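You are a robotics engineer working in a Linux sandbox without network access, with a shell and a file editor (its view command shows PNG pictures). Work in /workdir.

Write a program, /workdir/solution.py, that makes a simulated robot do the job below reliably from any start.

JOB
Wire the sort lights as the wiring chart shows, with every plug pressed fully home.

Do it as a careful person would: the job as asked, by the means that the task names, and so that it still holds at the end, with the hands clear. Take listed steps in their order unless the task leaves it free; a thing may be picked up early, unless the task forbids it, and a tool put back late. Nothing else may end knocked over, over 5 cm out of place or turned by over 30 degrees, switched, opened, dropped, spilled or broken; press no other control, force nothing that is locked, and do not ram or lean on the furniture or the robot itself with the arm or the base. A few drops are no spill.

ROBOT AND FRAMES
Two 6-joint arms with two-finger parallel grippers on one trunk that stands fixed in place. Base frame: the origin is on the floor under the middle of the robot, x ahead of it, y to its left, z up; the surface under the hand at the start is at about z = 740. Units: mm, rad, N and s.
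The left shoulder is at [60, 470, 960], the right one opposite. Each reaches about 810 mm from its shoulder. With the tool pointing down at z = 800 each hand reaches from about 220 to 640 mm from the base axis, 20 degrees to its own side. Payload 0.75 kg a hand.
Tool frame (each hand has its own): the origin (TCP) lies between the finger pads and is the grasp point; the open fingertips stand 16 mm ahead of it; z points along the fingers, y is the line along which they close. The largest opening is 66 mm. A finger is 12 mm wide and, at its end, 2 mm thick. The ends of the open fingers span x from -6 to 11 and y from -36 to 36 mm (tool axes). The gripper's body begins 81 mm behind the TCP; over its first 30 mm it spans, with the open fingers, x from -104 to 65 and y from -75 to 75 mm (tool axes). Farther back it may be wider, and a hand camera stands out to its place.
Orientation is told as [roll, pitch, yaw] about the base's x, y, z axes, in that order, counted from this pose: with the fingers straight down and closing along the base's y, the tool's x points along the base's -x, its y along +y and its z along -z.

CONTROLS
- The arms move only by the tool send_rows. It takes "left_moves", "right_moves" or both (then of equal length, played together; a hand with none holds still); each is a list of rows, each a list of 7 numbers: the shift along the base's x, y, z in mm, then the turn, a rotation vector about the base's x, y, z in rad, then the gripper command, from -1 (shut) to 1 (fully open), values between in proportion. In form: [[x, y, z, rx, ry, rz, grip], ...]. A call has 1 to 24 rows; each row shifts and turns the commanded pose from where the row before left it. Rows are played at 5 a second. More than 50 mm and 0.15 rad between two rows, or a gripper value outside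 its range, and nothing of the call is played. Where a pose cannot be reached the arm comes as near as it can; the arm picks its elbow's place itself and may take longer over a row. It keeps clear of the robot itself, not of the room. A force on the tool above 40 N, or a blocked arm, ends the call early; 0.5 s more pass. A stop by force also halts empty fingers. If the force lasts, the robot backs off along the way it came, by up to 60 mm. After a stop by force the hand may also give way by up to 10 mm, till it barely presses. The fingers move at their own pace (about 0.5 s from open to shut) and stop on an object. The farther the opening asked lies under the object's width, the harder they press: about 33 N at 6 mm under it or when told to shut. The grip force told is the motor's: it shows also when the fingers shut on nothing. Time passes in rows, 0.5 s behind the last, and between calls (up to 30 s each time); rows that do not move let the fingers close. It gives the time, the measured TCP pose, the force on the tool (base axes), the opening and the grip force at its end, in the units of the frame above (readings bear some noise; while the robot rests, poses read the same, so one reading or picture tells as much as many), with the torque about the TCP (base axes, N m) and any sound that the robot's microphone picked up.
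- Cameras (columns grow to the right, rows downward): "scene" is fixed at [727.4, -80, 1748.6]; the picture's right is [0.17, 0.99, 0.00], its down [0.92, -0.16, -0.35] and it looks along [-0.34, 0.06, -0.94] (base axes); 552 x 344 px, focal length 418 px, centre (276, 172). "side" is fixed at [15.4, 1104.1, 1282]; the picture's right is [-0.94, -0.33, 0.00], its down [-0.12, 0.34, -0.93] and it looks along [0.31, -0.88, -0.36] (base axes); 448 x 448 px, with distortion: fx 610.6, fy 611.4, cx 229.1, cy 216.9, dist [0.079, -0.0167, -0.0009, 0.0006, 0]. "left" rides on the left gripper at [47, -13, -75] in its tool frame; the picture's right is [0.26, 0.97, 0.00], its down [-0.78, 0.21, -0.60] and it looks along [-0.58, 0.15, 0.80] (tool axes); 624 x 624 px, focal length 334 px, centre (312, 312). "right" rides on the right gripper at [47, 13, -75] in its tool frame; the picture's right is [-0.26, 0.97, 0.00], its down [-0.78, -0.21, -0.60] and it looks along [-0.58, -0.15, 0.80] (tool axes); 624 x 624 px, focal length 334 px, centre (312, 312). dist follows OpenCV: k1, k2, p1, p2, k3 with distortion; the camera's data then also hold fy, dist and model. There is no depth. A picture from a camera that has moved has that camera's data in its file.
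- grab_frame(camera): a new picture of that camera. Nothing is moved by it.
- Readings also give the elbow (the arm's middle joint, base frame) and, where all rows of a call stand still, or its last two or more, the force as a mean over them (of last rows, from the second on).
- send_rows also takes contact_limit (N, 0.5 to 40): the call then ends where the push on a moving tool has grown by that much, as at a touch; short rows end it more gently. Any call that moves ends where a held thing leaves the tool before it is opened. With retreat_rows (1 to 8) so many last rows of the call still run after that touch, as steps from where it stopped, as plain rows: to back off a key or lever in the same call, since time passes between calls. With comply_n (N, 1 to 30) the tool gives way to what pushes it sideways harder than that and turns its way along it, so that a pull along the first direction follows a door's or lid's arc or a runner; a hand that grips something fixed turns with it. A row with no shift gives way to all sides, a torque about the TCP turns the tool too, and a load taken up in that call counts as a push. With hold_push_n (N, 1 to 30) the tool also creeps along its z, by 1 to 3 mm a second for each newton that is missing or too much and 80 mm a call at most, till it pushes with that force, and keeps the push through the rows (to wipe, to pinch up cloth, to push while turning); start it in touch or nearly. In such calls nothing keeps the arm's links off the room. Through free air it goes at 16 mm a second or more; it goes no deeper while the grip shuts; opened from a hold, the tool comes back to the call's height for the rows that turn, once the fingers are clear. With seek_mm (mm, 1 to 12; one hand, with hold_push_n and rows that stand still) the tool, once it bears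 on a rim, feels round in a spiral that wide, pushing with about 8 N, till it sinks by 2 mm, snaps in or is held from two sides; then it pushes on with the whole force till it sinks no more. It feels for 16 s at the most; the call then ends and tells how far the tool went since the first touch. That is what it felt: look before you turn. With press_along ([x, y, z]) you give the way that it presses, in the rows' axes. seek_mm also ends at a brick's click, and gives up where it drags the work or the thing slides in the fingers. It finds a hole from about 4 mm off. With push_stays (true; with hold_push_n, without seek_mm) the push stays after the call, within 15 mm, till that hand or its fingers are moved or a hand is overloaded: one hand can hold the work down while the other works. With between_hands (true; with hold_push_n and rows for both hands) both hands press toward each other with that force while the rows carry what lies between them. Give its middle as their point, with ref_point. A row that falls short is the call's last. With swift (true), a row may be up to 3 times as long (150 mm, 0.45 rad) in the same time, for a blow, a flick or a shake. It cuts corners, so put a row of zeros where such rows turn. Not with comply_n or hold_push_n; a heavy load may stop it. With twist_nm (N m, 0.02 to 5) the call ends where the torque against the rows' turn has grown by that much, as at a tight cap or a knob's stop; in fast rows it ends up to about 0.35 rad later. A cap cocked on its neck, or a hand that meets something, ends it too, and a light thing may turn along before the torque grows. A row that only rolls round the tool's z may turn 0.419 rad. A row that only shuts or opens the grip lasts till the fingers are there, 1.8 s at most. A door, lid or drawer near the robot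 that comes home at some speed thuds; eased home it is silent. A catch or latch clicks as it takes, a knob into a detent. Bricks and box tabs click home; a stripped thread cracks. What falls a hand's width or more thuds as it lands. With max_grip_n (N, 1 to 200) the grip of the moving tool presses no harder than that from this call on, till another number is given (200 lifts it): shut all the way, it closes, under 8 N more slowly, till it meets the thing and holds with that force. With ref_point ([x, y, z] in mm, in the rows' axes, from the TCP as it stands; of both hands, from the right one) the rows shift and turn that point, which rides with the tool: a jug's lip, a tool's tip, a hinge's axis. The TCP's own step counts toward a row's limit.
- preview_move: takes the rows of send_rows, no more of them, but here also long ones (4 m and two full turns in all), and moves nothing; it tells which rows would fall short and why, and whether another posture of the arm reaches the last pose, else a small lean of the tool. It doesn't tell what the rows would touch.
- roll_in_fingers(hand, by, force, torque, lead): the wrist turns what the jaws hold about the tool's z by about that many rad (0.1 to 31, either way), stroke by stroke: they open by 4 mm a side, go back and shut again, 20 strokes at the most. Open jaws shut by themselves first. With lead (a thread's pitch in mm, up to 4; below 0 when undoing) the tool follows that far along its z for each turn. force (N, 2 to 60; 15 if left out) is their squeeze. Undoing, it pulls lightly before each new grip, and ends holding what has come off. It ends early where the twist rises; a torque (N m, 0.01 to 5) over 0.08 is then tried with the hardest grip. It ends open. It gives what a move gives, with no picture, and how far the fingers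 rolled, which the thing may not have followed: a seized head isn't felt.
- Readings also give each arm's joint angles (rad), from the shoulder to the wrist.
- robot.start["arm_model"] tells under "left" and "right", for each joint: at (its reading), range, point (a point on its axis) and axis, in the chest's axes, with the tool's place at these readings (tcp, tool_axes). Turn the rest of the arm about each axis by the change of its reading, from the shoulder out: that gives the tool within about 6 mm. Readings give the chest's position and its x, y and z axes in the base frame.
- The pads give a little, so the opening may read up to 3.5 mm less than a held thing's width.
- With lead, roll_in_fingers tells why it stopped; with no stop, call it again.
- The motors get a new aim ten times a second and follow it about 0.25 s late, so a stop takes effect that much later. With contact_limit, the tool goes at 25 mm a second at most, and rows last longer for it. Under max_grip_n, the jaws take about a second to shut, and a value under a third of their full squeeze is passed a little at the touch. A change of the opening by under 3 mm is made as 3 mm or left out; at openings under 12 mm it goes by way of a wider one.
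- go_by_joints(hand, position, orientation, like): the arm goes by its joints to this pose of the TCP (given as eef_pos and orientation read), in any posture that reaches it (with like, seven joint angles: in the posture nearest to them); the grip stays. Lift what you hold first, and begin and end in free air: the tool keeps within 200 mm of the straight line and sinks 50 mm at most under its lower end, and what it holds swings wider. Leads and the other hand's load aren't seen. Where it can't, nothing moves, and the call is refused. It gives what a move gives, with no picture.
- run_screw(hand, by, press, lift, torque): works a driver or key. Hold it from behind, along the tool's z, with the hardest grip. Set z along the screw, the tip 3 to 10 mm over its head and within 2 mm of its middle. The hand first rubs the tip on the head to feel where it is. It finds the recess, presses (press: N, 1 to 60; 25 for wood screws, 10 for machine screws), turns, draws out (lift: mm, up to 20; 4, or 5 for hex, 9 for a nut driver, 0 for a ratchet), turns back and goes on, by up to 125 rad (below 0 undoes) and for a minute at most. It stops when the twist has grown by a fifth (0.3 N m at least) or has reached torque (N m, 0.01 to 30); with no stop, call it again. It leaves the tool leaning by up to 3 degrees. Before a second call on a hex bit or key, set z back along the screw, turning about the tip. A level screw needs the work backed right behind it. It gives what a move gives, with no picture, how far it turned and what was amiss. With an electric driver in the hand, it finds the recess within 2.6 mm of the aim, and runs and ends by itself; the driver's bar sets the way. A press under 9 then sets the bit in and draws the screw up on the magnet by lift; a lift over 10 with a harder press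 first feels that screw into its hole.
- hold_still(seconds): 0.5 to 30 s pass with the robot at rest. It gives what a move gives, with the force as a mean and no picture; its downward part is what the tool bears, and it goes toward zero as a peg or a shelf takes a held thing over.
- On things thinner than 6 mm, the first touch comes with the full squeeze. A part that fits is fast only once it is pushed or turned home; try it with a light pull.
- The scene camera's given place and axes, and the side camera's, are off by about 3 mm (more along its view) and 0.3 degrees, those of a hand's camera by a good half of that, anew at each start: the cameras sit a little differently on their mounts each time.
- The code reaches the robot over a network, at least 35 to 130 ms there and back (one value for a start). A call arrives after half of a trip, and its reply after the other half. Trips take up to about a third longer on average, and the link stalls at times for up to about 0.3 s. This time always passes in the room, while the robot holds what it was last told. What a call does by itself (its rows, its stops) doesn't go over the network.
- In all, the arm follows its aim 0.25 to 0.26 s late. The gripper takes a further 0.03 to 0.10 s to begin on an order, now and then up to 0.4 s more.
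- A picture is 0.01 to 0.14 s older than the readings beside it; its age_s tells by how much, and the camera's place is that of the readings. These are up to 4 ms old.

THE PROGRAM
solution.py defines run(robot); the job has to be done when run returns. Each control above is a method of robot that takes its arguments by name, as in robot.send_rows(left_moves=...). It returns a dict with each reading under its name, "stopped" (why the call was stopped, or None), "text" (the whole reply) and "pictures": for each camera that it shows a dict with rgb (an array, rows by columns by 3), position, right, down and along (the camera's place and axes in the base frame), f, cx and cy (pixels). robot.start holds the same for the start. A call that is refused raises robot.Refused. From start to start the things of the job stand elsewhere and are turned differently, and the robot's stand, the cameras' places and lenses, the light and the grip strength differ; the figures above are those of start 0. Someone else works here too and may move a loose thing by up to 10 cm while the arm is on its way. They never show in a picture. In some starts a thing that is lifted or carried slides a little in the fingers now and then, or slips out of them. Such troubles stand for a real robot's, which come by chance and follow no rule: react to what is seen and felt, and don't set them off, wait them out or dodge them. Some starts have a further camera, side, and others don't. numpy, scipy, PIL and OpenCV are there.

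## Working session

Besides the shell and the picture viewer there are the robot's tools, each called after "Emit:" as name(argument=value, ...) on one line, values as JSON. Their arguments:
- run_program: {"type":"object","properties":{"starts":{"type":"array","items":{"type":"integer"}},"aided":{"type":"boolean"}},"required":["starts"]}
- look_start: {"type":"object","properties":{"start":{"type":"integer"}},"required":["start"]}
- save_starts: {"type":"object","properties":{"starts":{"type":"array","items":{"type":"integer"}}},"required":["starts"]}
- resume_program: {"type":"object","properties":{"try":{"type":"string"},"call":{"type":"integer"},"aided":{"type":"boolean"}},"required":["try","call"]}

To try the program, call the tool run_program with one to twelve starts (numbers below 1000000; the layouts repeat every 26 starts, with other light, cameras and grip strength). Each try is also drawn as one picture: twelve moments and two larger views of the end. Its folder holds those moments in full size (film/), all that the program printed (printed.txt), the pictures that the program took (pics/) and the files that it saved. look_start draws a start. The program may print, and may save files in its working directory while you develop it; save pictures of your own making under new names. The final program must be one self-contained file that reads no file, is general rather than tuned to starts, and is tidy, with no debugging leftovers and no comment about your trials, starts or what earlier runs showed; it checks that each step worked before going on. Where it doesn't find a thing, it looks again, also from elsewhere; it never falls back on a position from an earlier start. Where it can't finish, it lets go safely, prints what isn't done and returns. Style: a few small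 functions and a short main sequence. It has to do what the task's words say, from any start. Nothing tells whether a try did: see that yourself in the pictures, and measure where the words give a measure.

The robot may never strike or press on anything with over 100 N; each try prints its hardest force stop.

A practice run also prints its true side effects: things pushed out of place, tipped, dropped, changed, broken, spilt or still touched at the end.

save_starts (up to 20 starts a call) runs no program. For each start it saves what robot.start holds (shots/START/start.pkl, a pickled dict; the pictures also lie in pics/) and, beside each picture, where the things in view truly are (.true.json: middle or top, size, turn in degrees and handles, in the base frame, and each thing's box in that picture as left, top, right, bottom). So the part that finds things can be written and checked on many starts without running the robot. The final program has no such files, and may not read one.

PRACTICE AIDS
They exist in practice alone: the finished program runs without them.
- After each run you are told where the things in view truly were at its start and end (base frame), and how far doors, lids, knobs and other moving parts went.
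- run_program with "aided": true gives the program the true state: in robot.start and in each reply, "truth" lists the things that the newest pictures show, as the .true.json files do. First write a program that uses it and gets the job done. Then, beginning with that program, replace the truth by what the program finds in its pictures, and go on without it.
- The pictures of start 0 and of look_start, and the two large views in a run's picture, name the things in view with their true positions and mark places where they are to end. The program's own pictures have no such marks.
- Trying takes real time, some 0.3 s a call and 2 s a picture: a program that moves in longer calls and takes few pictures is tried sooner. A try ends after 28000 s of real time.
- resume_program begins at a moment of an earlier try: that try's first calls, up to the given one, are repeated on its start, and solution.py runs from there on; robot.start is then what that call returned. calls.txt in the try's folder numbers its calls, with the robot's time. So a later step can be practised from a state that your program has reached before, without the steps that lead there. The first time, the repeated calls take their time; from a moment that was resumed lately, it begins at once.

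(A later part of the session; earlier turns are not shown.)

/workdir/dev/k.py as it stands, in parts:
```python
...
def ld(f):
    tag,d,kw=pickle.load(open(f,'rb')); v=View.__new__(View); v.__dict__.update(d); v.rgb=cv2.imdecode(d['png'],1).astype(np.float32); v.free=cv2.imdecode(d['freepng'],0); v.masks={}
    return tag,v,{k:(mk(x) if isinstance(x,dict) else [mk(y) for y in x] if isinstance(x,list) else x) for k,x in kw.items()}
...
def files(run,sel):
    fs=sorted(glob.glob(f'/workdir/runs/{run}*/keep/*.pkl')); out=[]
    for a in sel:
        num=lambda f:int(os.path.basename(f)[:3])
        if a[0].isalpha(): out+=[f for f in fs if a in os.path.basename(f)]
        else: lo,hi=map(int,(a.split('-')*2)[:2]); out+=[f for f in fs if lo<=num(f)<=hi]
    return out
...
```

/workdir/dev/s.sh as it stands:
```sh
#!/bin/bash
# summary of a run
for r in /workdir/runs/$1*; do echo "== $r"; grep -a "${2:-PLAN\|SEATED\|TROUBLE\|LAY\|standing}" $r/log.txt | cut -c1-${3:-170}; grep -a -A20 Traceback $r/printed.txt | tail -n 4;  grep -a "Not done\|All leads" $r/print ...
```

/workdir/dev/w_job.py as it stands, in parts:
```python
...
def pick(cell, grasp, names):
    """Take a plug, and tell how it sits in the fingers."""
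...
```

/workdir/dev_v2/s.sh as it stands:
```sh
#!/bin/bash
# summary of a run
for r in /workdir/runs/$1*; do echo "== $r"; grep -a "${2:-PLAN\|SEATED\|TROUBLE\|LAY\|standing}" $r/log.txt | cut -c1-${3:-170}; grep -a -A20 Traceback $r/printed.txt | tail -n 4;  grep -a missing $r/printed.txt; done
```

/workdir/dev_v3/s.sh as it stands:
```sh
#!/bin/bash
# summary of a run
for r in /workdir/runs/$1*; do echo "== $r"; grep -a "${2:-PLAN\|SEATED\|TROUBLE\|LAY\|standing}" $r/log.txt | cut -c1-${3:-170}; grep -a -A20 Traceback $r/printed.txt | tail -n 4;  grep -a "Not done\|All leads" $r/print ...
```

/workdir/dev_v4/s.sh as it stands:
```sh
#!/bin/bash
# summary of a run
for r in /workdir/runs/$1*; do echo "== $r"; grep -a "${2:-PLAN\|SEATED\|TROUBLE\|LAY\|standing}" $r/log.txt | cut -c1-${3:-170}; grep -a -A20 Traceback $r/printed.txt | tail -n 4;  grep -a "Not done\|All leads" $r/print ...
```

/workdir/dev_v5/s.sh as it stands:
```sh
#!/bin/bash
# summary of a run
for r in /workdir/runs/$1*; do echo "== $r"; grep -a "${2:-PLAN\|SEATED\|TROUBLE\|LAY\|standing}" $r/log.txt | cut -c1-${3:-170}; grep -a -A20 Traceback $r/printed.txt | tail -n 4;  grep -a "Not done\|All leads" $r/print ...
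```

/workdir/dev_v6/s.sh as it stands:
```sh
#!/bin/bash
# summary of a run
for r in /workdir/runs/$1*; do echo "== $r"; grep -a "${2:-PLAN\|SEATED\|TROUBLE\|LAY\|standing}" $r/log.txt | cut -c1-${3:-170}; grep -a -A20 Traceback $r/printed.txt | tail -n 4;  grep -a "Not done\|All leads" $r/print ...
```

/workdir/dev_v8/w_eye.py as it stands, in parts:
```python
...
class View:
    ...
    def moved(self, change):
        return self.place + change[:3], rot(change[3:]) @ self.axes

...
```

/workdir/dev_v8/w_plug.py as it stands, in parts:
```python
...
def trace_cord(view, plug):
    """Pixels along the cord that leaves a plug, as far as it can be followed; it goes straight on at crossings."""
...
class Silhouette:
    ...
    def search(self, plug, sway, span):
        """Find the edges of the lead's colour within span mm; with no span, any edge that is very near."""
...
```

```bash
cd /workdir && cat > dev/t_land2.py <<'EOF'
import glob,re,sys,numpy as np
rows=[]
for f in sorted(sum([glob.glob(f'/workdir/runs/{a}*/log.txt') for a in sys.argv[1].split(',')],[])):
    land=None
    for l in open(f,errors='ignore'):
        m=re.match(r"PLAN \['[^,]*', '[^,]*'\] (\w+) (\d+) \[(.*?)\] \[(.*?)\] \S+ \S+ \[(.*?)\]",l)
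        if m: pick=(m[1],int(m[2]),list(map(float,m[3].split())),list(map(float,m[4].split())),list(map(float,m[5].split())))
        m=re.match(r'CARRY (\w+ \w+) (\S+) \[(\S+) (\S+) 740',l)
        if m: land=(m[1],float(m[3])+215,float(m[4]),m[2]); moves=[]; seat=False; draw=None
        if land and l.startswith('DRAW'): draw=l.split()[1:3]
        m=re.match(r'(jump|follow) \w+ (?:\d+ )?\[(.*?)\] \[(.*?)\]',l)
        if m and land and not seat: moves.append((m[1],list(map(float,m[2].split())),list(map(float,m[3].split()))))
        if 'hover' in l: seat=True
        if l.startswith('TROUBLE'): land=None
        m=re.match(r"PLAN \['[^,]*'\] \w+ \d+ \[(.*?)\] \[(.*?)\]",l)
        if m and land:
            p=list(map(float,m[1].split())); d=list(map(float,m[2].split()))
            s=-1 if pick[0]=='left' else 1
            k=next((mv for mv in moves if abs(mv[1][2]-1030)<0.2),None)
            if k: rows.append([f[14:-8],land[0][:12].ljust(12),land[3],pick[0][0],'pickhead %4.0f'%(pick[3][0]*s),'travel %4.0f'%((k[1][1]-pick[2][1])*s),draw,k[0][0],'q %5.1f %5.1f %5.1f > %5.1f %5.1f %5.1f'%(*pick[4][3:],*k[2][3:]),'sock %4.0f'%((moves[-1][1][1]-k[1][1])*s),'| before %4.0f in %4.0f head %4.0f'%(land[1]-p[0],(p[1]-k[1][1])*s,(d[0]%360-180)*s)])
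            land=None
for r in rows: print(*r)
EOF
python3 dev/t_land2.py 040
```

```text
040_start128 B OUT        0 r pickhead  -22 travel  -68 ['0', '0.60'] j q  -0.9   0.9  -1.1 >  -1.2   1.1   1.8 sock   90 | before  162 in   64 head   16
040_start128 C OUT        0 r pickhead   -4 travel  -32 ['0', '0'] j q  -1.4   0.5  -0.9 >  -1.2   1.1   1.8 sock   50 | before  178 in   63 head   19
040_start128 D OUT        0 r pickhead  -36 travel  -45 ['0', '0'] j q  -1.2   0.7  -0.6 >  -1.1   0.8   1.5 sock   90 | before  173 in   73 head   28
040_start128 A OUT        0 l pickhead    4 travel  155 ['0', '0'] j q  -1.1   0.5  -1.3 >  -0.9   1.4   1.4 sock  -60 | before  173 in   30 head    7
040_start128 A IN         0 l pickhead    7 travel  180 ['0', '0'] j q  -2.9   0.4  -0.2 >  -1.0   1.1   1.6 sock  130 | before  164 in   81 head   39
040_start128 CONTROLLER D 0 l pickhead    7 travel -135 ['0', '0'] j q  -1.0   0.5  -1.6 >  -1.1   1.1   1.7 sock   20 | before  181 in   68 head   15
040_start128 CONTROLLER D 0 l pickhead   -5 travel  -44 ['0', '0'] j q  -1.9   0.5  -0.6 >  -0.9   0.9   1.3 sock  100 | before  160 in   84 head   23
040_start130 B OUT        0 r pickhead   20 travel  -54 ['0', '0'] j q   2.3  -0.4   1.3 >   1.9  -1.2  -1.2 sock   30 | before  138 in  -56 head    6
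040_start130 C OUT        0 r pickhead  -19 travel  -73 ['0', '0'] j q  -0.9   0.7  -1.3 >  -1.1   1.0   1.7 sock   50 | before  182 in   71 head   15
040_start130 D OUT        0 r pickhead   -7 travel  -24 ['0', '0'] j q  -2.2   0.3  -0.6 >  -0.9   0.7   1.2 sock   80 | before  181 in   73 head   36
040_start130 A OUT        0 r pickhead   11 travel -271 ['-0.50', '0'] j q  -0.7   0.7  -2.0 >  -1.1   0.5   1.4 sock  160 | before  238 in  114 head   28
040_start130 A IN         0 l pickhead    6 travel  141 ['0', '0'] j q  -2.4   0.5  -0.3 >  -1.0   1.1   1.7 sock  140 | before  164 in   86 head   42
040_start130 CONTROLLER D 0 l pickhead  -12 travel -178 ['0', '0.60'] j q  -0.8   1.0  -1.4 >  -1.1   1.1   1.8 sock   50 | before  173 in   64 head   26
040_start130 CONTROLLER D 0 l pickhead    8 travel  -81 ['0', '0'] j q   1.5  -0.4   2.2 >   2.0  -1.0  -1.5 sock  100 | before  153 in  -53 head   11
040_start131 B OUT        0 r pickhead   32 travel  -34 ['0', '0'] j q  -0.6   0.2  -2.2 >   1.6  -0.7  -1.1 sock   70 | before  200 in  105 head   24
040_start131 C OUT        0 r pickhead   12 travel  -51 ['0', '0'] j q  -2.0   0.4  -0.6 >  -1.1   1.2   1.8 sock   40 | before  184 in   64 head   12
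040_start131 D OUT        0 r pickhead  -30 travel   16 ['0', '0'] j q  -1.8   0.6  -0.3 >  -0.4   1.1   0.9 sock   80 | before  171 in   70 head   12
040_start131 A OUT        0 r pickhead   13 travel -222 ['0', '0.60'] j q  -0.7   0.7  -1.7 >  -1.0   1.2   1.9 sock  160 | before  158 in   92 head   23
040_start131 A IN         0 l pickhead   33 travel  174 ['0', '0'] j q   2.7   0.4   0.2 >  -1.0   1.2   1.8 sock  140 | before  149 in  -19 head    7
040_start131 CONTROLLER D 0 l pickhead    6 travel -104 ['0', '0'] j q  -0.7   0.7  -1.7 >  -1.3   1.3   2.1 sock   10 | before  164 in   54 head   19
040_start131 CONTROLLER D 0 l pickhead   -3 travel -114 ['0', '0'] j q  -1.2   0.5  -1.2 >  -1.1   1.2   1.8 sock  100 | before  148 in   84 head   41
040_start132 B OUT        0 r pickhead   17 travel  -88 ['0', '0'] j q  -1.0   0.5  -1.7 >  -1.2   0.6   1.5 sock   70 | before  194 in   83 head   14
040_start132 C OUT        0 r pickhead   35 travel  -84 ['0', '0'] j q  -2.2   0.1  -0.8 >  -1.2   0.4   1.4 sock   80 | before  187 in   66 head   24
040_start132 D OUT        0 r pickhead   31 travel  -12 ['0', '0'] j q   2.6   0.4   0.3 >  -1.1   0.9   1.5 sock   80 | before  134 in  -16 head   -3
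040_start132 A OUT        0 l pickhead   -6 travel  208 ['0', '0'] j q  -1.2   0.6  -1.1 >  -1.0   1.3   1.6 sock  -60 | before  156 in   30 head   10
040_start132 A IN         0 l pickhead    6 travel  147 ['0', '0'] j q  -2.2   0.2  -0.6 >  -1.3   1.1   2.0 sock  110 | before  158 in   57 head   18
040_start132 CONTROLLER D 0 l pickhead   -9 travel  -79 ['0', '0'] j q  -0.9   0.8  -1.3 >  -1.1   1.1   1.8 sock  -30 | before  177 in   60 head   10
040_start132 CONTROLLER D 0 l pickhead  -13 travel  -77 ['0', '0'] j q  -1.4   0.5  -0.9 >  -1.1   0.9   1.6 sock  100 | before  153 in   72 head   22
040_start133 C OUT        0 r pickhead   -7 travel  -77 ['0', '0'] j q  -1.0   0.6  -1.2 >  -1.2   1.2   2.0 sock   80 | before  160 in   66 head   46
040_start133 D OUT        0 r pickhead   16 travel  -78 ['0', '0'] j q   1.4  -0.2   2.1 >   2.3  -1.2  -1.6 sock   80 | before  119 in  -18 head   16
040_start133 B IN         0 r pickhead  -23 travel  110 ['0', '0.60'] j q  -0.6   0.9  -1.3 >  -1.2   1.4   1.8 sock  -60 | before  159 in   24 head    9
040_start133 A IN         0 l pickhead   35 travel  -76 ['0', '0'] f q  -2.0   0.1  -0.9 >   1.9  -0.7  -1.5 sock  150 | before  176 in  108 head   38
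040_start133 CONTROLLER D 0 l pickhead   29 travel -164 ['0', '0'] f q  -0.5   0.4  -2.2 >   1.9  -0.7  -1.5 sock   20 | before  228 in   80 head    4
040_start133 CONTROLLER D 0 l pickhead  -12 travel  -75 ['0', '0'] j q  -1.3   0.5  -0.8 >  -1.0   1.1   1.6 sock  100 | before  161 in   64 head   23
040_start133 B OUT        0 r pickhead  -18 travel -131 ['-0.50', '0.60'] j q  -0.5   1.0  -1.4 >  -1.2   1.3   2.0 sock   90 | before  183 in   86 head   35
040_start134 B OUT        0 r pickhead    9 travel -132 ['0', '0'] j q  -1.0   0.6  -1.5 >  -1.1   1.1   1.8 sock  160 | before  176 in  105 head   15
040_start134 C IN         0 r pickhead -173 travel  -99 ['0', '0'] j q   0.2   1.4   0.7 >   2.0  -1.1  -1.3 sock   90 | before  161 in   63 head  -44
040_start134 C OUT        0 r pickhead -120 travel  -14 ['-0.50', '0.60'] j q  -0.1   1.6  -0.2 >  -1.4   1.2   2.1 sock   60 | before  107 in   -8 head    4
040_start134 D OUT        0 r pickhead  -34 travel -262 ['0', '0.60'] j q  -0.5   1.2  -1.2 >  -1.4   1.0   1.9 sock   80 | before  166 in    7 head   45
040_start134 A OUT        0 l pickhead    8 travel  213 ['0', '0.60'] j q   2.9   0.3   0.1 >  -1.2   1.1   1.8 sock  160 | before  127 in   30 head   17
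040_start134 CONTROLLER D 0 l pickhead  -32 travel -141 ['0', '0.60'] j q  -0.7   1.0  -1.1 >  -1.1   1.0   1.7 sock   30 | before  165 in   63 head   24
040_start134 CONTROLLER D 0 l pickhead   12 travel -105 ['0', '0'] j q  -2.5   0.3  -0.4 >  -0.9   0.7   1.2 sock  100 | before  157 in   53 head   44
040_start134 A IN         0 l pickhead  122 travel -249 ['0', '-0.60'] j q   0.6   1.2   1.6 >  -1.1   1.1   1.7 sock   90 | before  186 in   44 head  108
```

```bash
cd /workdir/dev && cat k.py | head -60; grep -a "KEEP\|SEATED\|WORK" ../runs/040_start134/log.txt | awk '/KEEP/{k=$2} /SEATED|WORK/{print k, $0}' | head -60
```

```text
import os; os.environ.setdefault('OFFLINE','1')
from w_job import *; import glob,sys,pickle
from plot import sheet
def mk(d): p=Plug(d['kind'],d['place'],d['axes'],d['score']); p.ground=d.get('ground',740.); return p
def ld(f):
    tag,d,kw=pickle.load(open(f,'rb')); v=View.__new__(View); v.__dict__.update(d); v.rgb=cv2.imdecode(d['png'],1).astype(np.float32); v.free=cv2.imdecode(d['freepng'],0); v.masks={}
    return tag,v,{k:(mk(x) if isinstance(x,dict) else [mk(y) for y in x] if isinstance(x,list) else x) for k,x in kw.items()}
def draw(v,kw,size=450,crop=None,label=''):
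    im=(255*(v.rgb[:,:,::-1]/255)**.7).astype(np.uint8); x0,y0,w=crop or (0,0,624); k=size/w
    im=cv2.warpAffine(im,np.array([[k,0,-x0*k],[0,k,-y0*k]]),(size,size),flags=cv2.INTER_CUBIC) if k>1 else cv2.resize(im[y0:y0+w,x0:x0+w],(size,size),interpolation=cv2.INTER_AREA)
    T=lambda u:tuple(int(round(a)) for a in (u-[x0,y0])*k)
    for p in kw.get('plugs',[]):
        a,b=v.project(np.array([p.middle(),p.tip()])); cv2.arrowedLine(im,T(a),T(b),(255,255,0),1,tipLength=.3); cv2.putText(im,'%s%.0f'%(p.kind[0],p.score*100),T(b+[3,12]),0,.45,(0,255,255),1)
    for p in kw.get('plugs',[]):
        for u in trace_cord(v,p): cv2.circle(im,T(u),1,(255,0,0),-1)
    for key,c in (('before',(255,0,255)),('plug',(0,255,0))):
        if key in kw:
            p=kw[key]; P,n,r,m=outline(v,p); P=p.at(P)
            for u in v.project(P)+n*(r*v.f/np.linalg.norm(P-v.place,axis=1))[:,None]: cv2.circle(im,T(u),1,c,-1)
    cv2.putText(im,label,(3,15),0,.5,(0,255,255),1); return im
def files(run,sel):
    fs=sorted(glob.glob(f'/workdir/runs/{run}*/keep/*.pkl')); out=[]
    for a in sel:
        num=lambda f:int(os.path.basename(f)[:3])
        if a[0].isalpha(): out+=[f for f in fs if a in os.path.basename(f)]
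        else: lo,hi=map(int,(a.split('-')*2)[:2]); out+=[f for f in fs if lo<=num(f)<=hi]
    return out
if __name__=='__main__':
    a=sys.argv[1:]; cols,size,crop=4,450,None
    while a[0].startswith('-'):
        k=a.pop(0); v=a.pop(0)
        if k=='-c': cols=int(v)
        if k=='-s': size=int(v)
        if k=='-r': crop=list(map(int,v.split(',')))
    ims=[]
    for f in files(a[0],a[1:]):
        tag,v,kw=ld(f); ims.append(draw(v,kw,size,crop,f.split('/')[-3][:3]+'/'+os.path.basename(f)[:-4]))
    sheet(ims,cols)
11 SEATED B OUT 123.20
17 WORK FREE right
41 WORK FREE right
86 WORK FREE right
98 WORK FREE right
120 SEATED C IN 774.70
138 SEATED C IN 915.40
167 SEATED C OUT 1066.50
170 WORK FREE right
177 SEATED D IN 1154.90
187 SEATED D OUT 1253.70
192 SEATED BUZZER IN 1307.20
194 WORK FREE right
202 SEATED A OUT 1426.10
207 SEATED B IN 1485.90
229 WORK FREE left
239 WORK FREE left
276 SEATED CONTROLLER DATA 1829.20
281 SEATED SCANNER DATA 1881.70
287 SEATED CONTROLLER DC 1952.00
292 SEATED POWER DC 2002.10
327 WORK FREE right
330 WORK FREE right
333 WORK FREE right
336 WORK FREE right
345 SEATED C IN 2517.10
354 WORK FREE right
359 SEATED B OUT 2747.00
405 SEATED A IN 3232.70
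410 SEATED CONTROLLER OUT 3283.30
```

```bash
cd /workdir/dev && python3 k.py -c 4 -s 390 040_start134 40 41 45 60 90 100 125 145 163 168 173 180
```

```text
(no output)
```

View /workdir/dev/a.png

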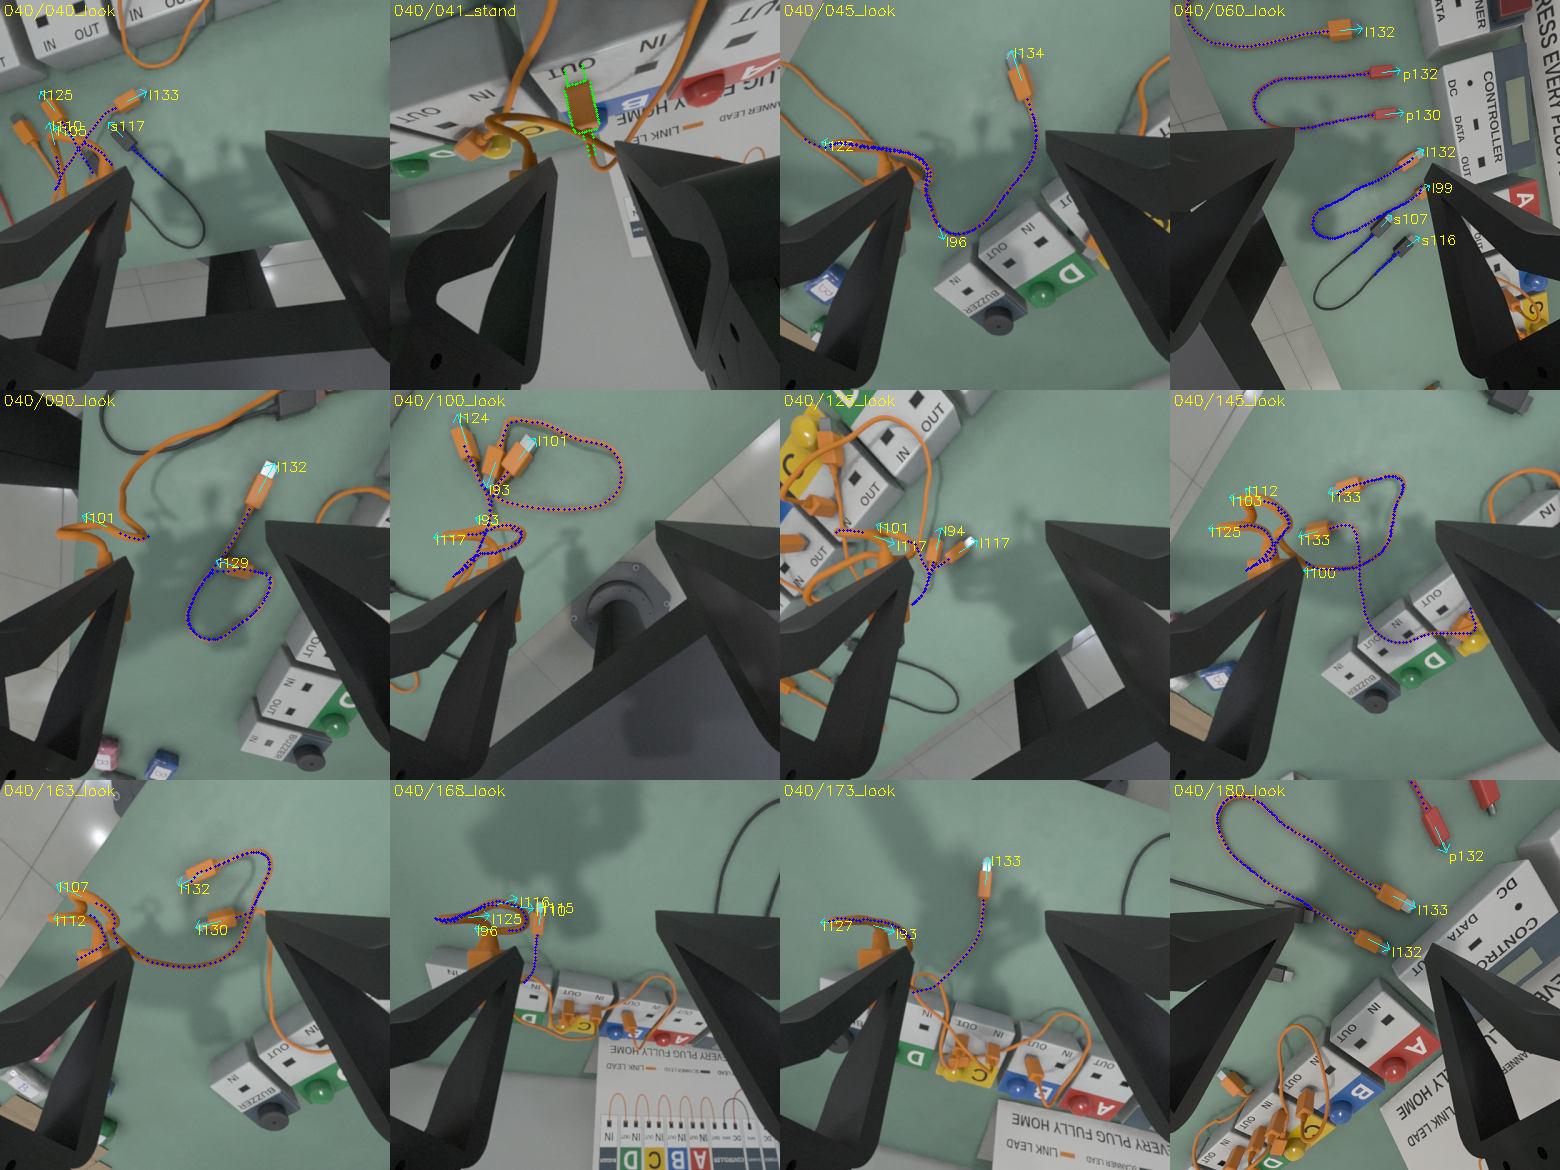

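```bash
cd /workdir && cat > dev/t_pb.py <<'EOF'
import glob,re,sys,numpy as np
rows=[]
for f in sorted(sum([glob.glob(f'/workdir/runs/{a}*/log.txt') for a in sys.argv[1].split(',')],[])):
    cur=None; held=None
    for l in open(f,errors='ignore'):
        m=re.match(r'held (\S+) \[(.*?)\] \[(.*?)\]',l)
        if m: held=(float(m[1]),list(map(float,m[2].split()))[0],list(map(float,m[3].split()))[1])
        m=re.match(r'standing (\w+ \w+) (\S+) (\S+) \[(.*?)\]',l)
        if m: st=(m[1],float(m[2]),float(m[3]),max(0,float(m[4].split()[2])))
        if re.match(r'CHECK \d+ back',l): cur=dict(f=f[14:-8],t=l.split()[-1],st=st,z=[],snap=False,held=held,tr=False); rows.append(cur)
        m=re.match(r'  (back|rock) .*?\[([^\[]*?)\] \[[^\[]*\] (\S+) (\w+)$',l)
        if m and cur: cur['z'].append(float(m[2].split()[2])+st[3]); cur['snap']=m[4]=='True'
        if l.startswith('TROUBLE in press') and cur: cur['tr']=True
print(len(rows))
for k in ('IN|OUT','DATA','DC'):
    g=[r for r in rows if re.search(k,r['st'][0]) and r['z']]
    print(k,len(g),'score',np.percentile([r['st'][1] for r in g],[0,1,3,10,50]).round(2),'filled',np.percentile([r['st'][2] for r in g],[0,1,3,10,50]).round(2),'zmin',np.percentile([min(r['z']) for r in g],[0,1,3,10,50,90]).round(1),'held',np.percentile([r['held'][0] for r in g if r['held']],[0,1,3,10,50]).round(2))
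for r in rows:
    if r['z'] and (min(r['z'])<-5 or r['st'][1]<0.33 or r['st'][2]<0.85 or r['tr']): print(r['f'],r['t'],r['st'],r['held'],np.round(r['z'],1),r['snap'],r['tr'])
EOF
python3 dev/t_pb.py 026,027,030,032,036,037,039,040
```

```text
772
IN|OUT 508 score [0.29 0.44 0.48 0.52 0.6 ] filled [0.78 1.   1.   1.   1.  ] zmin [-30.1  -3.1  -2.8  -2.3  -1.4  -0.5] held [0.31 0.38 0.4  0.43 0.49]
DATA 136 score [0.3  0.32 0.38 0.46 0.58] filled [0.62 0.64 0.75 0.88 0.98] zmin [-9.9 -8.  -2.4 -1.8 -0.8  0.4] held [0.29 0.32 0.36 0.38 0.49]
DC 122 score [0.33 0.34 0.38 0.51 0.6 ] filled [0.63 0.68 1.   1.   1.  ] zmin [-2.4 -2.2 -2.1 -1.8 -1.   0.4] held [0.33 0.33 0.34 0.36 0.42]
026_start10 635.70 ('CONTROLLER DATA', 0.7, 0.82, 2.06) (0.49, -1.5, 1.15) [ 1.1 -0.4 -1.2 -1.4 -1.7] True False
026_start15 931.40 ('CONTROLLER DATA', 0.63, 1.0, 0) (0.44, 0.36, 0.46) [ 0.8  0.3 -0.1 -1.  -2.4 -4.4 -5.8 -7.1 -8.1] True False
026_start16 917.00 ('SCANNER DATA', 0.36, 0.62, 2.45) (0.41, -0.145, 0.33) [ 0.3 -0.3 -0.6 -0.9 -0.9] False False
027_start22 825.10 ('CONTROLLER DATA', 0.69, 0.84, 1.75) (0.5, 0.41, -0.33) [2.4 0.7 0.4 0.3 0.5] True False
027_start22 1147.80 ('SCANNER DATA', 0.43, 0.8, 0) (0.46, -0.79, 4.34) [3.6 3.4 3.  2.1 2.  2.  1.9] False False
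030_start55 664.20 ('CONTROLLER DATA', 0.56, 1.0, 0) (0.48, -0.74, 1.55) [ 0.8  0.6  0.5 -1.4 -1.8 -2.9 -4.5 -5.9 -6.9 -7.1] True False
030_start57 786.00 ('SCANNER DATA', 0.48, 0.97, 0) (0.49, -1.23, 1.08) [ 1.   0.8  0.3 -1.7 -3.1 -4.9 -6.9 -8.2 -9.1 -9.9] True False
030_start57 849.70 ('CONTROLLER DC', 0.36, 0.87, 4.31) (0.33, 1.29, -2.25) [3.6 3.1 2.4] False True
030_start57 986.40 ('CONTROLLER DC', 0.38, 0.63, 3.21) (0.44, -0.51, 0.01) [3.1 2.7 1.3 1.1 0.9 0.5] False True
030_start57 1052.50 ('CONTROLLER DC', 0.4, 1.0, 5.9) (0.44, -0.51, 0.01) [ 2.2  0.6  0.4  0.3 -0.3 -0.4 -0.8 -1.  -1.  -1.3 -1.2 -1.2 -1.4 -0.9
 -0.4] False True
030_start58 94.00 ('B OUT', 0.61, 1.0, 0.42) (0.57, 0.33, -0.66) [ -0.9  -2.1  -2.4  -4.8  -8.9 -10.8 -11.7 -28.8] True True
030_start59 268.40 ('D IN', 0.55, 1.0, 4.56) (0.54, 0.23, -0.29) [  2.7  -1.1  -2.5  -2.9 -29.7 -30.1] True True
030_start60 1048.00 ('POWER DC', 0.57, 1.0, 0.78) (0.42, -0.64, 1.37) [0.6] True True
030_start61 786.50 ('CONTROLLER DATA', 0.69, 0.93, 0) (0.57, -7.4, -3.59) [ 0.9  0.9  0.8 -1.  -3.2 -4.6 -5.5 -6.  -7.6 -7.9] True False
032_start64 98.10 ('B OUT', 0.56, 1.0, 0.256) (0.48, 0.12, 0.71) [  3.6   1.7  -1.5  -2.9  -4.6  -6.2  -7.9  -9.3 -13.6 -15.4] True False
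032_start86 797.40 ('CONTROLLER DC', 0.73, 1.0, 1.79) (0.46, -0.86, -2.62) [ 0.8  0.2 -0.8 -1.3 -1.8] True True
032_start86 895.80 ('SCANNER DATA', 0.54, 0.75, 0.91) (0.44, -0.1, -1.31) [-0.2 -0.7 -1.1 -1.2 -1.3 -1.4] True False
036_start38 1679.20 ('SCANNER DATA', 0.52, 1.0, 6.2) (0.46, 0.06, -0.27) [ 1.4  0.9  0.5 -0.3 -0.9] True True
036_start82 772.30 ('CONTROLLER DATA', 0.61, 0.83, 0) (0.53, -0.122, 1.69) [ 0.9  0.2  0.  -0.2 -0.2] True False
036_start82 856.50 ('SCANNER DATA', 0.45, 0.81, 0) (0.46, 0.82, 2.14) [-0.7 -1.  -1.2 -1.2 -1.2] True False
036_start90 396.00 ('C OUT', 0.57, 1.0, 3.86) (0.48, -0.12, -0.08) [ 3.5  3.3  1.2  1.   1.   0.8  0.  -0.5] True True
037_start90 1035.00 ('CONTROLLER DATA', 0.56, 0.74, 1.65) (0.41, 0.06, -0.83) [1.6 1.2 0.8 0.5 0.1 0. ] True False
037_start90 1050.60 ('CONTROLLER DATA', 0.3, 0.88, 1.71) (0.41, 0.06, -0.83) [1.5 1.1 0.8 0.6 0.3 0.1] True False
037_start90 1079.60 ('CONTROLLER DATA', 0.3, 0.93, 3.61) (0.41, 0.06, -0.83) [1.5 1.1 0.8 0.7 0.6 0.6] True False
039_start101 1053.40 ('CONTROLLER DC', 0.6, 0.63, 0.45) (0.41, -0.53, -0.33) [ 0.3 -0.2 -0.4 -0.7 -0.8 -0.8] True False
040_start131 539.10 ('B IN', 0.41, 1.0, 1.57) (0.51, -1.0, -0.55) [  3.    0.3  -4.4  -6.1  -7.1  -9.  -19.7 -27.5 -28.2 -28.3] True False
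040_start132 1333.90 ('SCANNER DATA', 0.38, 0.62, 0) (0.46, 8.3, 0.2) [ 2.3 -0.2 -0.7 -0.8 -0.8] True False
040_start133 504.60 ('BUZZER IN', 0.57, 1.0, 2.65) (0.39, -0.82, -0.52) [ 1.1 -1.3 -1.6 -2.1] True True
040_start134 158.80 ('C IN', 0.29, 0.78, 0) (0.38, 11.6, 15.9) [-12.7 -12.9 -13. ] False True
040_start134 2066.80 ('SCANNER DATA', 0.49, 0.68, 0) (0.44, 1.21, -1.1) [ 2.4  1.6  0.9 -0.2 -0.6 -0.6 -0.8] True False
040_start134 2505.90 ('C IN', 0.56, 1.0, 0) (0.48, -0.69, -16.5) [2.] True True
```

```bash
cd /workdir/dev && cat > t_rev.py <<'EOF'
from k import *
n=0
for run in sys.argv[1].split(','):
    for f in files(run,['held']):
        tag,v,kw=ld(f); p=kw['plug']; n+=1
        a,b=len(trace_cord(v,p)),len(trace_cord(v,p.moved(np.r_[0*X,np.pi*Z])))
        if b>5 or a<3: print(f[14:],p.kind,round(p.score,2),a,b)
print(n)
EOF
python3 t_rev.py 036,037,039,040 | tail -40
```

```text
039_start101/keep/088_held.pkl scanner 0.33 6 41
039_start102/keep/131_held.pkl scanner 0.47 8 30
039_start102/keep/137_held.pkl scanner 0.52 9 26
039_start108/keep/019_held.pkl link 0.58 5 13
039_start108/keep/073_held.pkl scanner 0.51 7 12
039_start108/keep/079_held.pkl scanner 0.48 8 18
039_start142/keep/072_held.pkl scanner 0.49 7 12
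039_start142/keep/077_held.pkl scanner 0.51 23 39
040_start128/keep/072_held.pkl scanner 0.55 12 23
040_start130/keep/027_held.pkl link 0.51 5 12
040_start130/keep/091_held.pkl scanner 0.52 18 28
040_start130/keep/097_held.pkl scanner 0.52 23 20
040_start131/keep/075_held.pkl scanner 0.51 24 24
040_start131/keep/076_held.pkl scanner 0.52 24 11
040_start132/keep/075_held.pkl scanner 0.38 7 13
040_start132/keep/080_held.pkl scanner 0.54 10 12
040_start132/keep/139_held.pkl scanner 0.46 21 10
040_start133/keep/045_held.pkl link 0.38 5 11
040_start133/keep/046_held.pkl link 0.39 5 11
040_start133/keep/074_held.pkl scanner 0.5 21 9
040_start133/keep/079_held.pkl scanner 0.48 19 29
040_start134/keep/014_held.pkl link 0.38 1 14
040_start134/keep/086_held.pkl link 0.43 6 6
040_start134/keep/098_held.pkl link 0.49 5 6
040_start134/keep/135_held.pkl link 0.55 6 14
040_start134/keep/136_held.pkl link 0.55 6 15
040_start134/keep/165_held.pkl link 0.52 3 19
040_start134/keep/205_held.pkl link 0.51 9 16
040_start134/keep/274_held.pkl scanner 0.56 8 9
040_start134/keep/279_held.pkl scanner 0.55 7 11
040_start134/keep/327_held.pkl link 0.48 3 7
040_start134/keep/330_held.pkl link 0.45 3 7
040_start134/keep/333_held.pkl link 0.42 3 7
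040_start134/keep/336_held.pkl link 0.48 3 7
040_start134/keep/340_held.pkl link 0.39 2 1
040_start134/keep/341_held.pkl link 0.35 2 5
040_start134/keep/352_held.pkl link 0.46 3 6
040_start134/keep/354_held.pkl link 0.34 4 6
040_start134/keep/403_held.pkl link 0.6 7 21
263
```

```bash
cd /workdir && cat > dev/t_ov.py <<'EOF'
import glob,re,sys,numpy as np
rows=[]
for f in sorted(sum([glob.glob(f'/workdir/runs/{a}*/log.txt') for a in sys.argv[1].split(',')],[])):
    cur=None; seen=[]
    for l in open(f,errors='ignore'):
        if l.startswith('KEEP'): k=l.split()[1]
        if l.startswith('look '): seen=[(a,int(b),int(c),int(d)) for a,b,c,d in re.findall(r"\('(\w)', (-?\d+), (-?\d+), (-?\d+)",l)]
        m=re.match(r"PLAN \['([^,]*)'\] \w+ \d+ \[(.*?)\] \[(.*?)\] (\S+) (\S+)",l)
        if m:
            p=list(map(float,m[2].split())); d=sorted(np.hypot(s[1]-p[0],s[2]-p[1]) for s in seen)
            cur=[f[14:-8],k,m[1],round(d[1]) if len(d)>1 else 999,m[3],m[4],m[5],'?']; rows.append(cur)
        if cur and cur[-1]=='?' and l.startswith(('TROUBLE','SEATED')): cur[-1]=l[:70].strip()
print(len(rows))
for r in sorted(rows,key=lambda r:r[3]):
    if r[3]<36: print(*r)
EOF
python3 dev/t_ov.py 026,027,030,032,036,037,039,040
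```

```text
492
027_start51 54 B IN 20 -163.2 12.6 0.6 0.88 0.50 SEATED B IN 546.90
040_start134 12 C IN 20 -164.7 14.3 -6.5 0.85 0.03 TROUBLE in press stopped in row 2 (right hand): the force on the tool
027_start18 67 CONTROLLER OUT 22 163.9 19.9 -8.6 0.79 0.43 SEATED CONTROLLER OUT 611.10
032_start86 42 A OUT 22 142.6 20.1 94.3 0.74 0.82 SEATED A OUT 501.30
030_start59 69 A IN 23 163.3 10.6 -1.8 0.66 0.42 TROUBLE holding this hand cannot bring the plug to its socket as it ho
027_start33 72 A IN 24 -156.1 3.0 -4.2 0.74 0.48 TROUBLE the arm has not arrived
027_start33 74 A IN 25 -156.7 5.1 4.5 0.80 0.36 TROUBLE the arm has not arrived
027_start33 76 A IN 25 -157.1 1.9 4.7 0.81 0.35 TROUBLE the arm has not arrived
027_start33 80 A IN 25 -156.9 3.2 4.5 0.89 0.38 TROUBLE the arm has not arrived
039_start142 13 C IN 25 -168.4 4.7 92.9 0.78 0.69 TROUBLE the fingers do not come down beside the plug
027_start33 78 A IN 26 -156.5 8.9 3.9 0.81 0.37 TROUBLE the arm has not arrived
027_start33 82 A IN 27 -156.4 12.0 1.0 0.76 0.36 TROUBLE the arm has not arrived
030_start60 83 SCANNER DATA 27 165.8 5.2 -0.6 0.85 0.21 TROUBLE a finger has come down on something, and has tried to wipe it
032_start64 16 C IN 29 82.2 -4.0 92.7 0.81 1.00 TROUBLE holding stopped in row 17 (right hand): the held thing left th
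039_start108 13 B OUT 29 -164.2 -1.0 90.5 0.88 0.99 TROUBLE the fingers do not come down beside the plug
026_start15 82 B IN 30 120.0 1.4 92.3 0.72 0.69 TROUBLE holding this hand cannot bring the plug to its socket as it ho
037_start116 63 CONTROLLER OUT 30 139.4 -5.9 13.0 0.68 0.05 TROUBLE holding this hand cannot bring the plug to its socket as it ho
027_start19 30 D IN 31 -177.9 24.6 -1.4 0.73 0.49 SEATED D IN 267.30
027_start21 61 A OUT 31 136.3 1.7 4.2 0.76 0.23 TROUBLE the arm has not arrived
030_start57 80 SCANNER DATA 31 152.9 24.4 66.2 0.64 0.44 SEATED SCANNER DATA 804.80
037_start116 18 C IN 31 103.9 8.9 93.3 0.75 0.81 SEATED C IN 166.70
026_start14 93 SCANNER DATA 32 138.4 -0.6 0.6 0.63 0.21 SEATED SCANNER DATA 949.80
027_start19 83 SCANNER DATA 32 112.7 5.8 134.9 0.80 0.13 TROUBLE holding this hand cannot bring the plug to its socket as it ho
027_start21 63 A OUT 32 135.8 3.5 2.3 0.88 0.24 SEATED A OUT 521.90
036_start82 73 CONTROLLER OUT 32 144.8 24.7 8.6 0.73 0.41 SEATED CONTROLLER OUT 732.90
030_start58 51 A OUT 33 166.4 2.1 -0.4 0.83 0.00 SEATED A OUT 480.90
032_start64 87 B IN 33 166.9 11.6 -13.3 0.76 0.33 SEATED B IN 1180.60
037_start64 15 C IN 33 -138.5 3.0 91.3 0.79 0.99 SEATED C IN 234.90
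026_start15 20 C IN 34 -172.9 10.1 -3.3 0.88 0.00 SEATED C IN 171.10
027_start21 75 CONTROLLER OUT 34 166.3 22.7 23.4 0.83 0.10 TROUBLE holding this hand cannot bring the plug to its socket as it ho
036_start38 22 C IN 34 99.9 -0.9 -4.6 0.69 0.07 SEATED C IN 220.00
036_start90 18 C IN 34 107.7 -0.7 -8.4 0.63 0.04 TROUBLE holding the arm has not arrived 13.80
037_start64 12 C IN 34 95.0 -1.4 -12.9 0.71 0.12 TROUBLE holding the arm has not arrived 15.40
037_start90 18 C IN 34 104.1 6.8 -8.7 0.67 0.04 SEATED C IN 176.00
026_start12 27 C IN 35 101.1 0.5 -8.5 0.65 0.06 SEATED C IN 180.20
030_start60 85 SCANNER DATA 35 163.4 2.8 -2.8 0.78 0.00 SEATED SCANNER DATA 845.00
036_start38 16 C IN 35 98.5 -3.5 86.2 0.78 1.00 TROUBLE stopped in row 1 (right hand): the force on the tool passed it
037_start64 52 B IN 35 170.6 19.4 -17.4 0.87 0.08 TROUBLE holding this hand cannot bring the plug to its socket as it ho
039_start108 15 B OUT 35 -164.0 -0.9 90.9 0.85 0.97 TROUBLE holding this hand cannot bring the plug to its socket as it ho
039_start142 15 C IN 35 -166.9 0.8 91.7 0.85 1.00 TROUBLE holding this hand cannot bring the plug to its socket as it ho
```

```bash
cd /workdir && dev/s.sh 040_start134 "PLAN\|SEATED\|TROUBLE\|LAY\|ANEW\|DRAW\|WORK\|AGAIN" 150 | uniq -c | sed -n '168,215p'; dev/s.sh 040_start132 "SEATED\|TROUBLE\|LAY\|ANEW\|WORK\|AGAIN" 150 | uniq -c;  dev/s.sh 040_start130 "TROUBLE\|LAY\|ANEW\|WORK\|AGAIN" 150 | uniq -c
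```

```text
      1 SEATED B OUT 2747.00
      1 PLAN ['CONTROLLER OUT', 'A IN'] right 88 [485.7 -79.2 748.1] [-124.8 1.9 11.1] 0.74 0.00 [0.76 1.12 0.73 -0.03 1.30 -0.19] 13.83
      1 TROUBLE holding this hand cannot bring the plug to its socket as it holds it 13.00
      1 LAY DOWN [484.2 -79.2 748.1] [-124.4 2.1 89.9] [-124.4 2.1 89.9]
      1 TROUBLE this hand cannot bring the plug to its socket as it holds it
      1 PLAN ['CONTROLLER OUT', 'A IN'] right 88 [483.1 -79.7 748.6] [-125.0 3.1 11.5] 0.77 0.00 [0.76 1.08 0.81 -0.03 1.24 -0.19] 16.37
      1 TROUBLE holding this hand cannot bring the plug to its socket as it holds it 12.80
      1 LAY DOWN [482.3 -79.1 749.0] [-124.9 2.1 89.9] [-124.9 2.1 89.9]
      1 TROUBLE this hand cannot bring the plug to its socket as it holds it
      1 PLAN ['CONTROLLER OUT', 'A IN'] right 84 [482.5 -79.0 749.0] [-125.0 6.0 9.1] 0.76 0.00 [0.77 1.10 0.77 -0.03 1.28 -0.18] 18.56
      1 TROUBLE holding this hand cannot bring the plug to its socket as it holds it 12.80
      1 LAY DOWN [482.5 -79.0 748.4] [-125.6 2.0 90.0] [-125.6 2.0 90.0]
      1 TROUBLE this hand cannot bring the plug to its socket as it holds it
      1 PLAN ['CONTROLLER OUT', 'A IN'] right 96 [482.1 -80.7 748.8] [-125.3 0.7 88.0] 0.82 0.69 [0.75 0.98 1.01 -0.00 1.04 -0.20] 30.33
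      1 TROUBLE holding this hand cannot bring the plug to its socket as it holds it 12.80
      1 LAY DOWN [482.7 -81.3 749.1] [-125.0 2.4 90.1] [-125.0 2.4 90.1]
      1 TROUBLE this hand cannot bring the plug to its socket as it holds it
      1 PLAN ['CONTROLLER OUT', 'A IN'] right 96 [481.4 -82.9 748.4] [-125.3 2.2 11.7] 0.78 0.00 [0.75 0.95 1.07 0.01 0.98 -0.21] 26.00
      1 TROUBLE holding this hand cannot bring the plug to its socket as it holds it 13.00
      1 LAY DOWN [481.6 -81.1 749.2] [-125.4 2.0 90.0] [-125.4 2.0 90.0]
      1 TROUBLE this hand cannot bring the plug to its socket as it holds it
      1 PLAN ['CONTROLLER OUT', 'A IN'] right 80 [481.0 -82.8 750.0] [-122.8 8.0 12.3] 0.76 0.00 [0.77 1.11 0.73 -0.04 1.33 -0.22] 19.12
      1 TROUBLE holding this hand cannot bring the plug to its socket as it holds it 13.00
      1 LAY DOWN [479.1 -80.3 749.0] [-124.3 1.2 89.9] [-124.3 1.2 89.9]
      1 TROUBLE this hand cannot bring the plug to its socket as it holds it
      1 PLAN ['CONTROLLER OUT', 'A IN'] right 96 [478.0 -82.1 748.7] [-125.2 0.7 87.6] 0.81 0.69 [0.76 0.97 1.04 -0.00 1.02 -0.20] 40.23
      1 TROUBLE holding this hand cannot bring the plug to its socket as it holds it 13.00
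      1 LAY DOWN [475.6 -79.1 748.7] [-124.3 2.5 90.0] [-124.3 2.5 90.0]
      1 TROUBLE this hand cannot bring the plug to its socket as it holds it
      1 PLAN ['CONTROLLER OUT', 'A IN'] right 80 [473.6 -78.8 748.8] [-126.8 6.7 9.1] 0.76 0.00 [0.78 1.13 0.70 -0.05 1.36 -0.34] 25.77
      1 TROUBLE holding this hand cannot bring the plug to its socket as it holds it 12.80
      1 LAY DOWN [473.1 -81.4 749.2] [-127.5 1.2 90.1] [-127.5 1.2 90.1]
      1 TROUBLE this hand cannot bring the plug to its socket as it holds it
      1 PLAN ['CONTROLLER OUT', 'A IN'] right 80 [478.4 -82.5 750.1] [-123.6 8.8 12.1] 0.79 0.00 [0.77 1.09 0.78 -0.03 1.30 -0.21] 24.03
      1 TROUBLE holding this hand cannot bring the plug to its socket as it holds it 12.80
      1 LAY DOWN [476.8 -80.3 747.7] [-124.7 4.8 89.8] [-124.7 4.8 89.8]
      1 TROUBLE this hand cannot bring the plug to its socket as it holds it
      1 PLAN ['CONTROLLER OUT', 'A IN'] right 84 [472.8 -83.3 748.8] [-124.3 4.8 11.7] 0.80 0.00 [0.77 1.07 0.83 -0.03 1.27 -0.19] 35.68
      1 TROUBLE holding this hand cannot bring the plug to its socket as it holds it 13.00
      1 LAY DOWN [472.2 -83.3 749.0] [-124.9 1.9 89.7] [-124.9 1.9 89.7]
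      1 TROUBLE this hand cannot bring the plug to its socket as it holds it
      1 PLAN ['CONTROLLER OUT', 'A IN'] right 96 [471.8 -83.3 748.7] [-126.8 1.3 88.1] 0.83 0.71 [0.76 0.94 1.10 -0.00 0.98 -0.17] 48.47
      1 TROUBLE holding this hand cannot bring the plug to its socket as it holds it 13.00
      1 LAY DOWN [469.1 -82.1 749.2] [-126.3 1.7 89.7] [-126.3 1.7 89.7]
      1 TROUBLE this hand cannot bring the plug to its socket as it holds it
      1 PLAN ['CONTROLLER OUT', 'A IN'] right 104 [470.9 -81.7 748.8] [-128.3 1.8 88.0] 0.82 0.70 [0.76 0.85 1.30 0.04 0.72 -0.18] 51.47
      1 TROUBLE holding this hand cannot bring the plug to its socket as it holds it 13.00
      1 LAY DOWN [470.2 -82.3 750.3] [-129.3 -4.7 90.1] [-129.3 -4.7 90.1]
      1 == /workdir/runs/040_start132
      1 SEATED B OUT 124.40
      1 TROUBLE holding this hand cannot bring the plug to its socket as it holds it 12.90
      1 LAY DOWN [363.2 -119.1 747.0] [-145.0 -0.0 0.0] [-145.0 25.0 147.0]
      1 TROUBLE this hand cannot bring the plug to its socket as it holds it
      1 SEATED C IN 199.40
      1 SEATED C OUT 269.80
      1 SEATED D IN 317.90
      1 SEATED D OUT 387.80
      1 SEATED BUZZER IN 515.90
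      1 SEATED A OUT 583.40
      1 SEATED B IN 647.40
      1 SEATED A IN 722.10
      1 TROUBLE holding this hand cannot bring the plug to its socket as it holds it 12.90
      1 LAY DOWN [362.2 129.8 747.0] [145.0 -0.0 0.0] [145.0 25.0 33.0]
      1 TROUBLE this hand cannot bring the plug to its socket as it holds it
      1 TROUBLE holding this hand cannot bring the plug to its socket as it holds it 12.90
      1 LAY DOWN [364.8 137.8 747.0] [180.0 -0.0 0.0] [180.0 25.0 147.0]
      1 TROUBLE this hand cannot bring the plug to its socket as it holds it
      1 SEATED CONTROLLER OUT 816.30
      1 SEATED CONTROLLER DATA 885.20
      1 SEATED SCANNER DATA 928.00
      1 SEATED CONTROLLER DC 995.80
      1 SEATED POWER DC 1045.70
      1 AGAIN SCANNER DATA
      1 TROUBLE the plug in SCANNER DATA is hidden from near by
      1 AGAIN POWER DC
      1 AGAIN SCANNER DATA
      1 ANEW SCANNER DATA
      1 TROUBLE holding this hand cannot bring the plug to its socket as it holds it 18.00
      1 LAY DOWN [367.1 263.0 747.0] [180.0 -0.0 0.0] [180.0 -0.0 0.0]
      1 TROUBLE this hand cannot bring the plug to its socket as it holds it
      1 WORK FREE left
      1 SEATED SCANNER DATA 1347.10
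      1 All leads are wired and their plugs are home.
      1 == /workdir/runs/040_start130
      1 TROUBLE holding the plug sits badly in the fingers 12.70
      1 LAY DOWN [388.7 -267.5 747.0] [180.0 -0.0 0.0] [180.0 25.0 147.0]
      1 TROUBLE the plug sits badly in the fingers
      1 TROUBLE holding this hand cannot bring the plug to its socket as it holds it 19.40
      1 LAY DOWN [388.7 -117.4 747.0] [180.0 -0.0 0.0] [180.0 0.0 0.0]
      1 TROUBLE this hand cannot bring the plug to its socket as it holds it
      1 TROUBLE holding this hand cannot bring the plug to its socket as it holds it 12.70
      1 LAY DOWN [358.7 -117.4 747.0] [180.0 -0.0 0.0] [180.0 25.0 33.0]
      1 TROUBLE this hand cannot bring the plug to its socket as it holds it
      1 TROUBLE holding the plug sits badly in the fingers 12.70
      1 LAY DOWN [358.7 -237.4 747.0] [180.0 -0.0 0.0] [180.0 25.0 147.0]
      1 TROUBLE the plug sits badly in the fingers
      1 TROUBLE holding this hand cannot bring the plug to its socket as it holds it 12.90
      1 LAY DOWN [358.7 -109.7 747.0] [180.0 -0.0 0.0] [180.0 25.0 33.0]
      1 TROUBLE this hand cannot bring the plug to its socket as it holds it
      1 TROUBLE holding this hand cannot bring the plug to its socket as it holds it 12.90
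      1 LAY DOWN [358.4 115.7 747.0] [180.0 -0.0 0.0] [180.0 25.0 147.0]
      1 TROUBLE this hand cannot bring the plug to its socket as it holds it
      1 TROUBLE holding this hand cannot bring the plug to its socket as it holds it 20.50
      1 LAY DOWN [355.8 63.8 747.0] [-145.0 -0.0 0.0] [-145.0 -0.0 0.0]
      1 TROUBLE this hand cannot bring the plug to its socket as it holds it
      1 AGAIN CONTROLLER DATA
      1 AGAIN POWER DC
      1 All leads are wired and their plugs are home.
```

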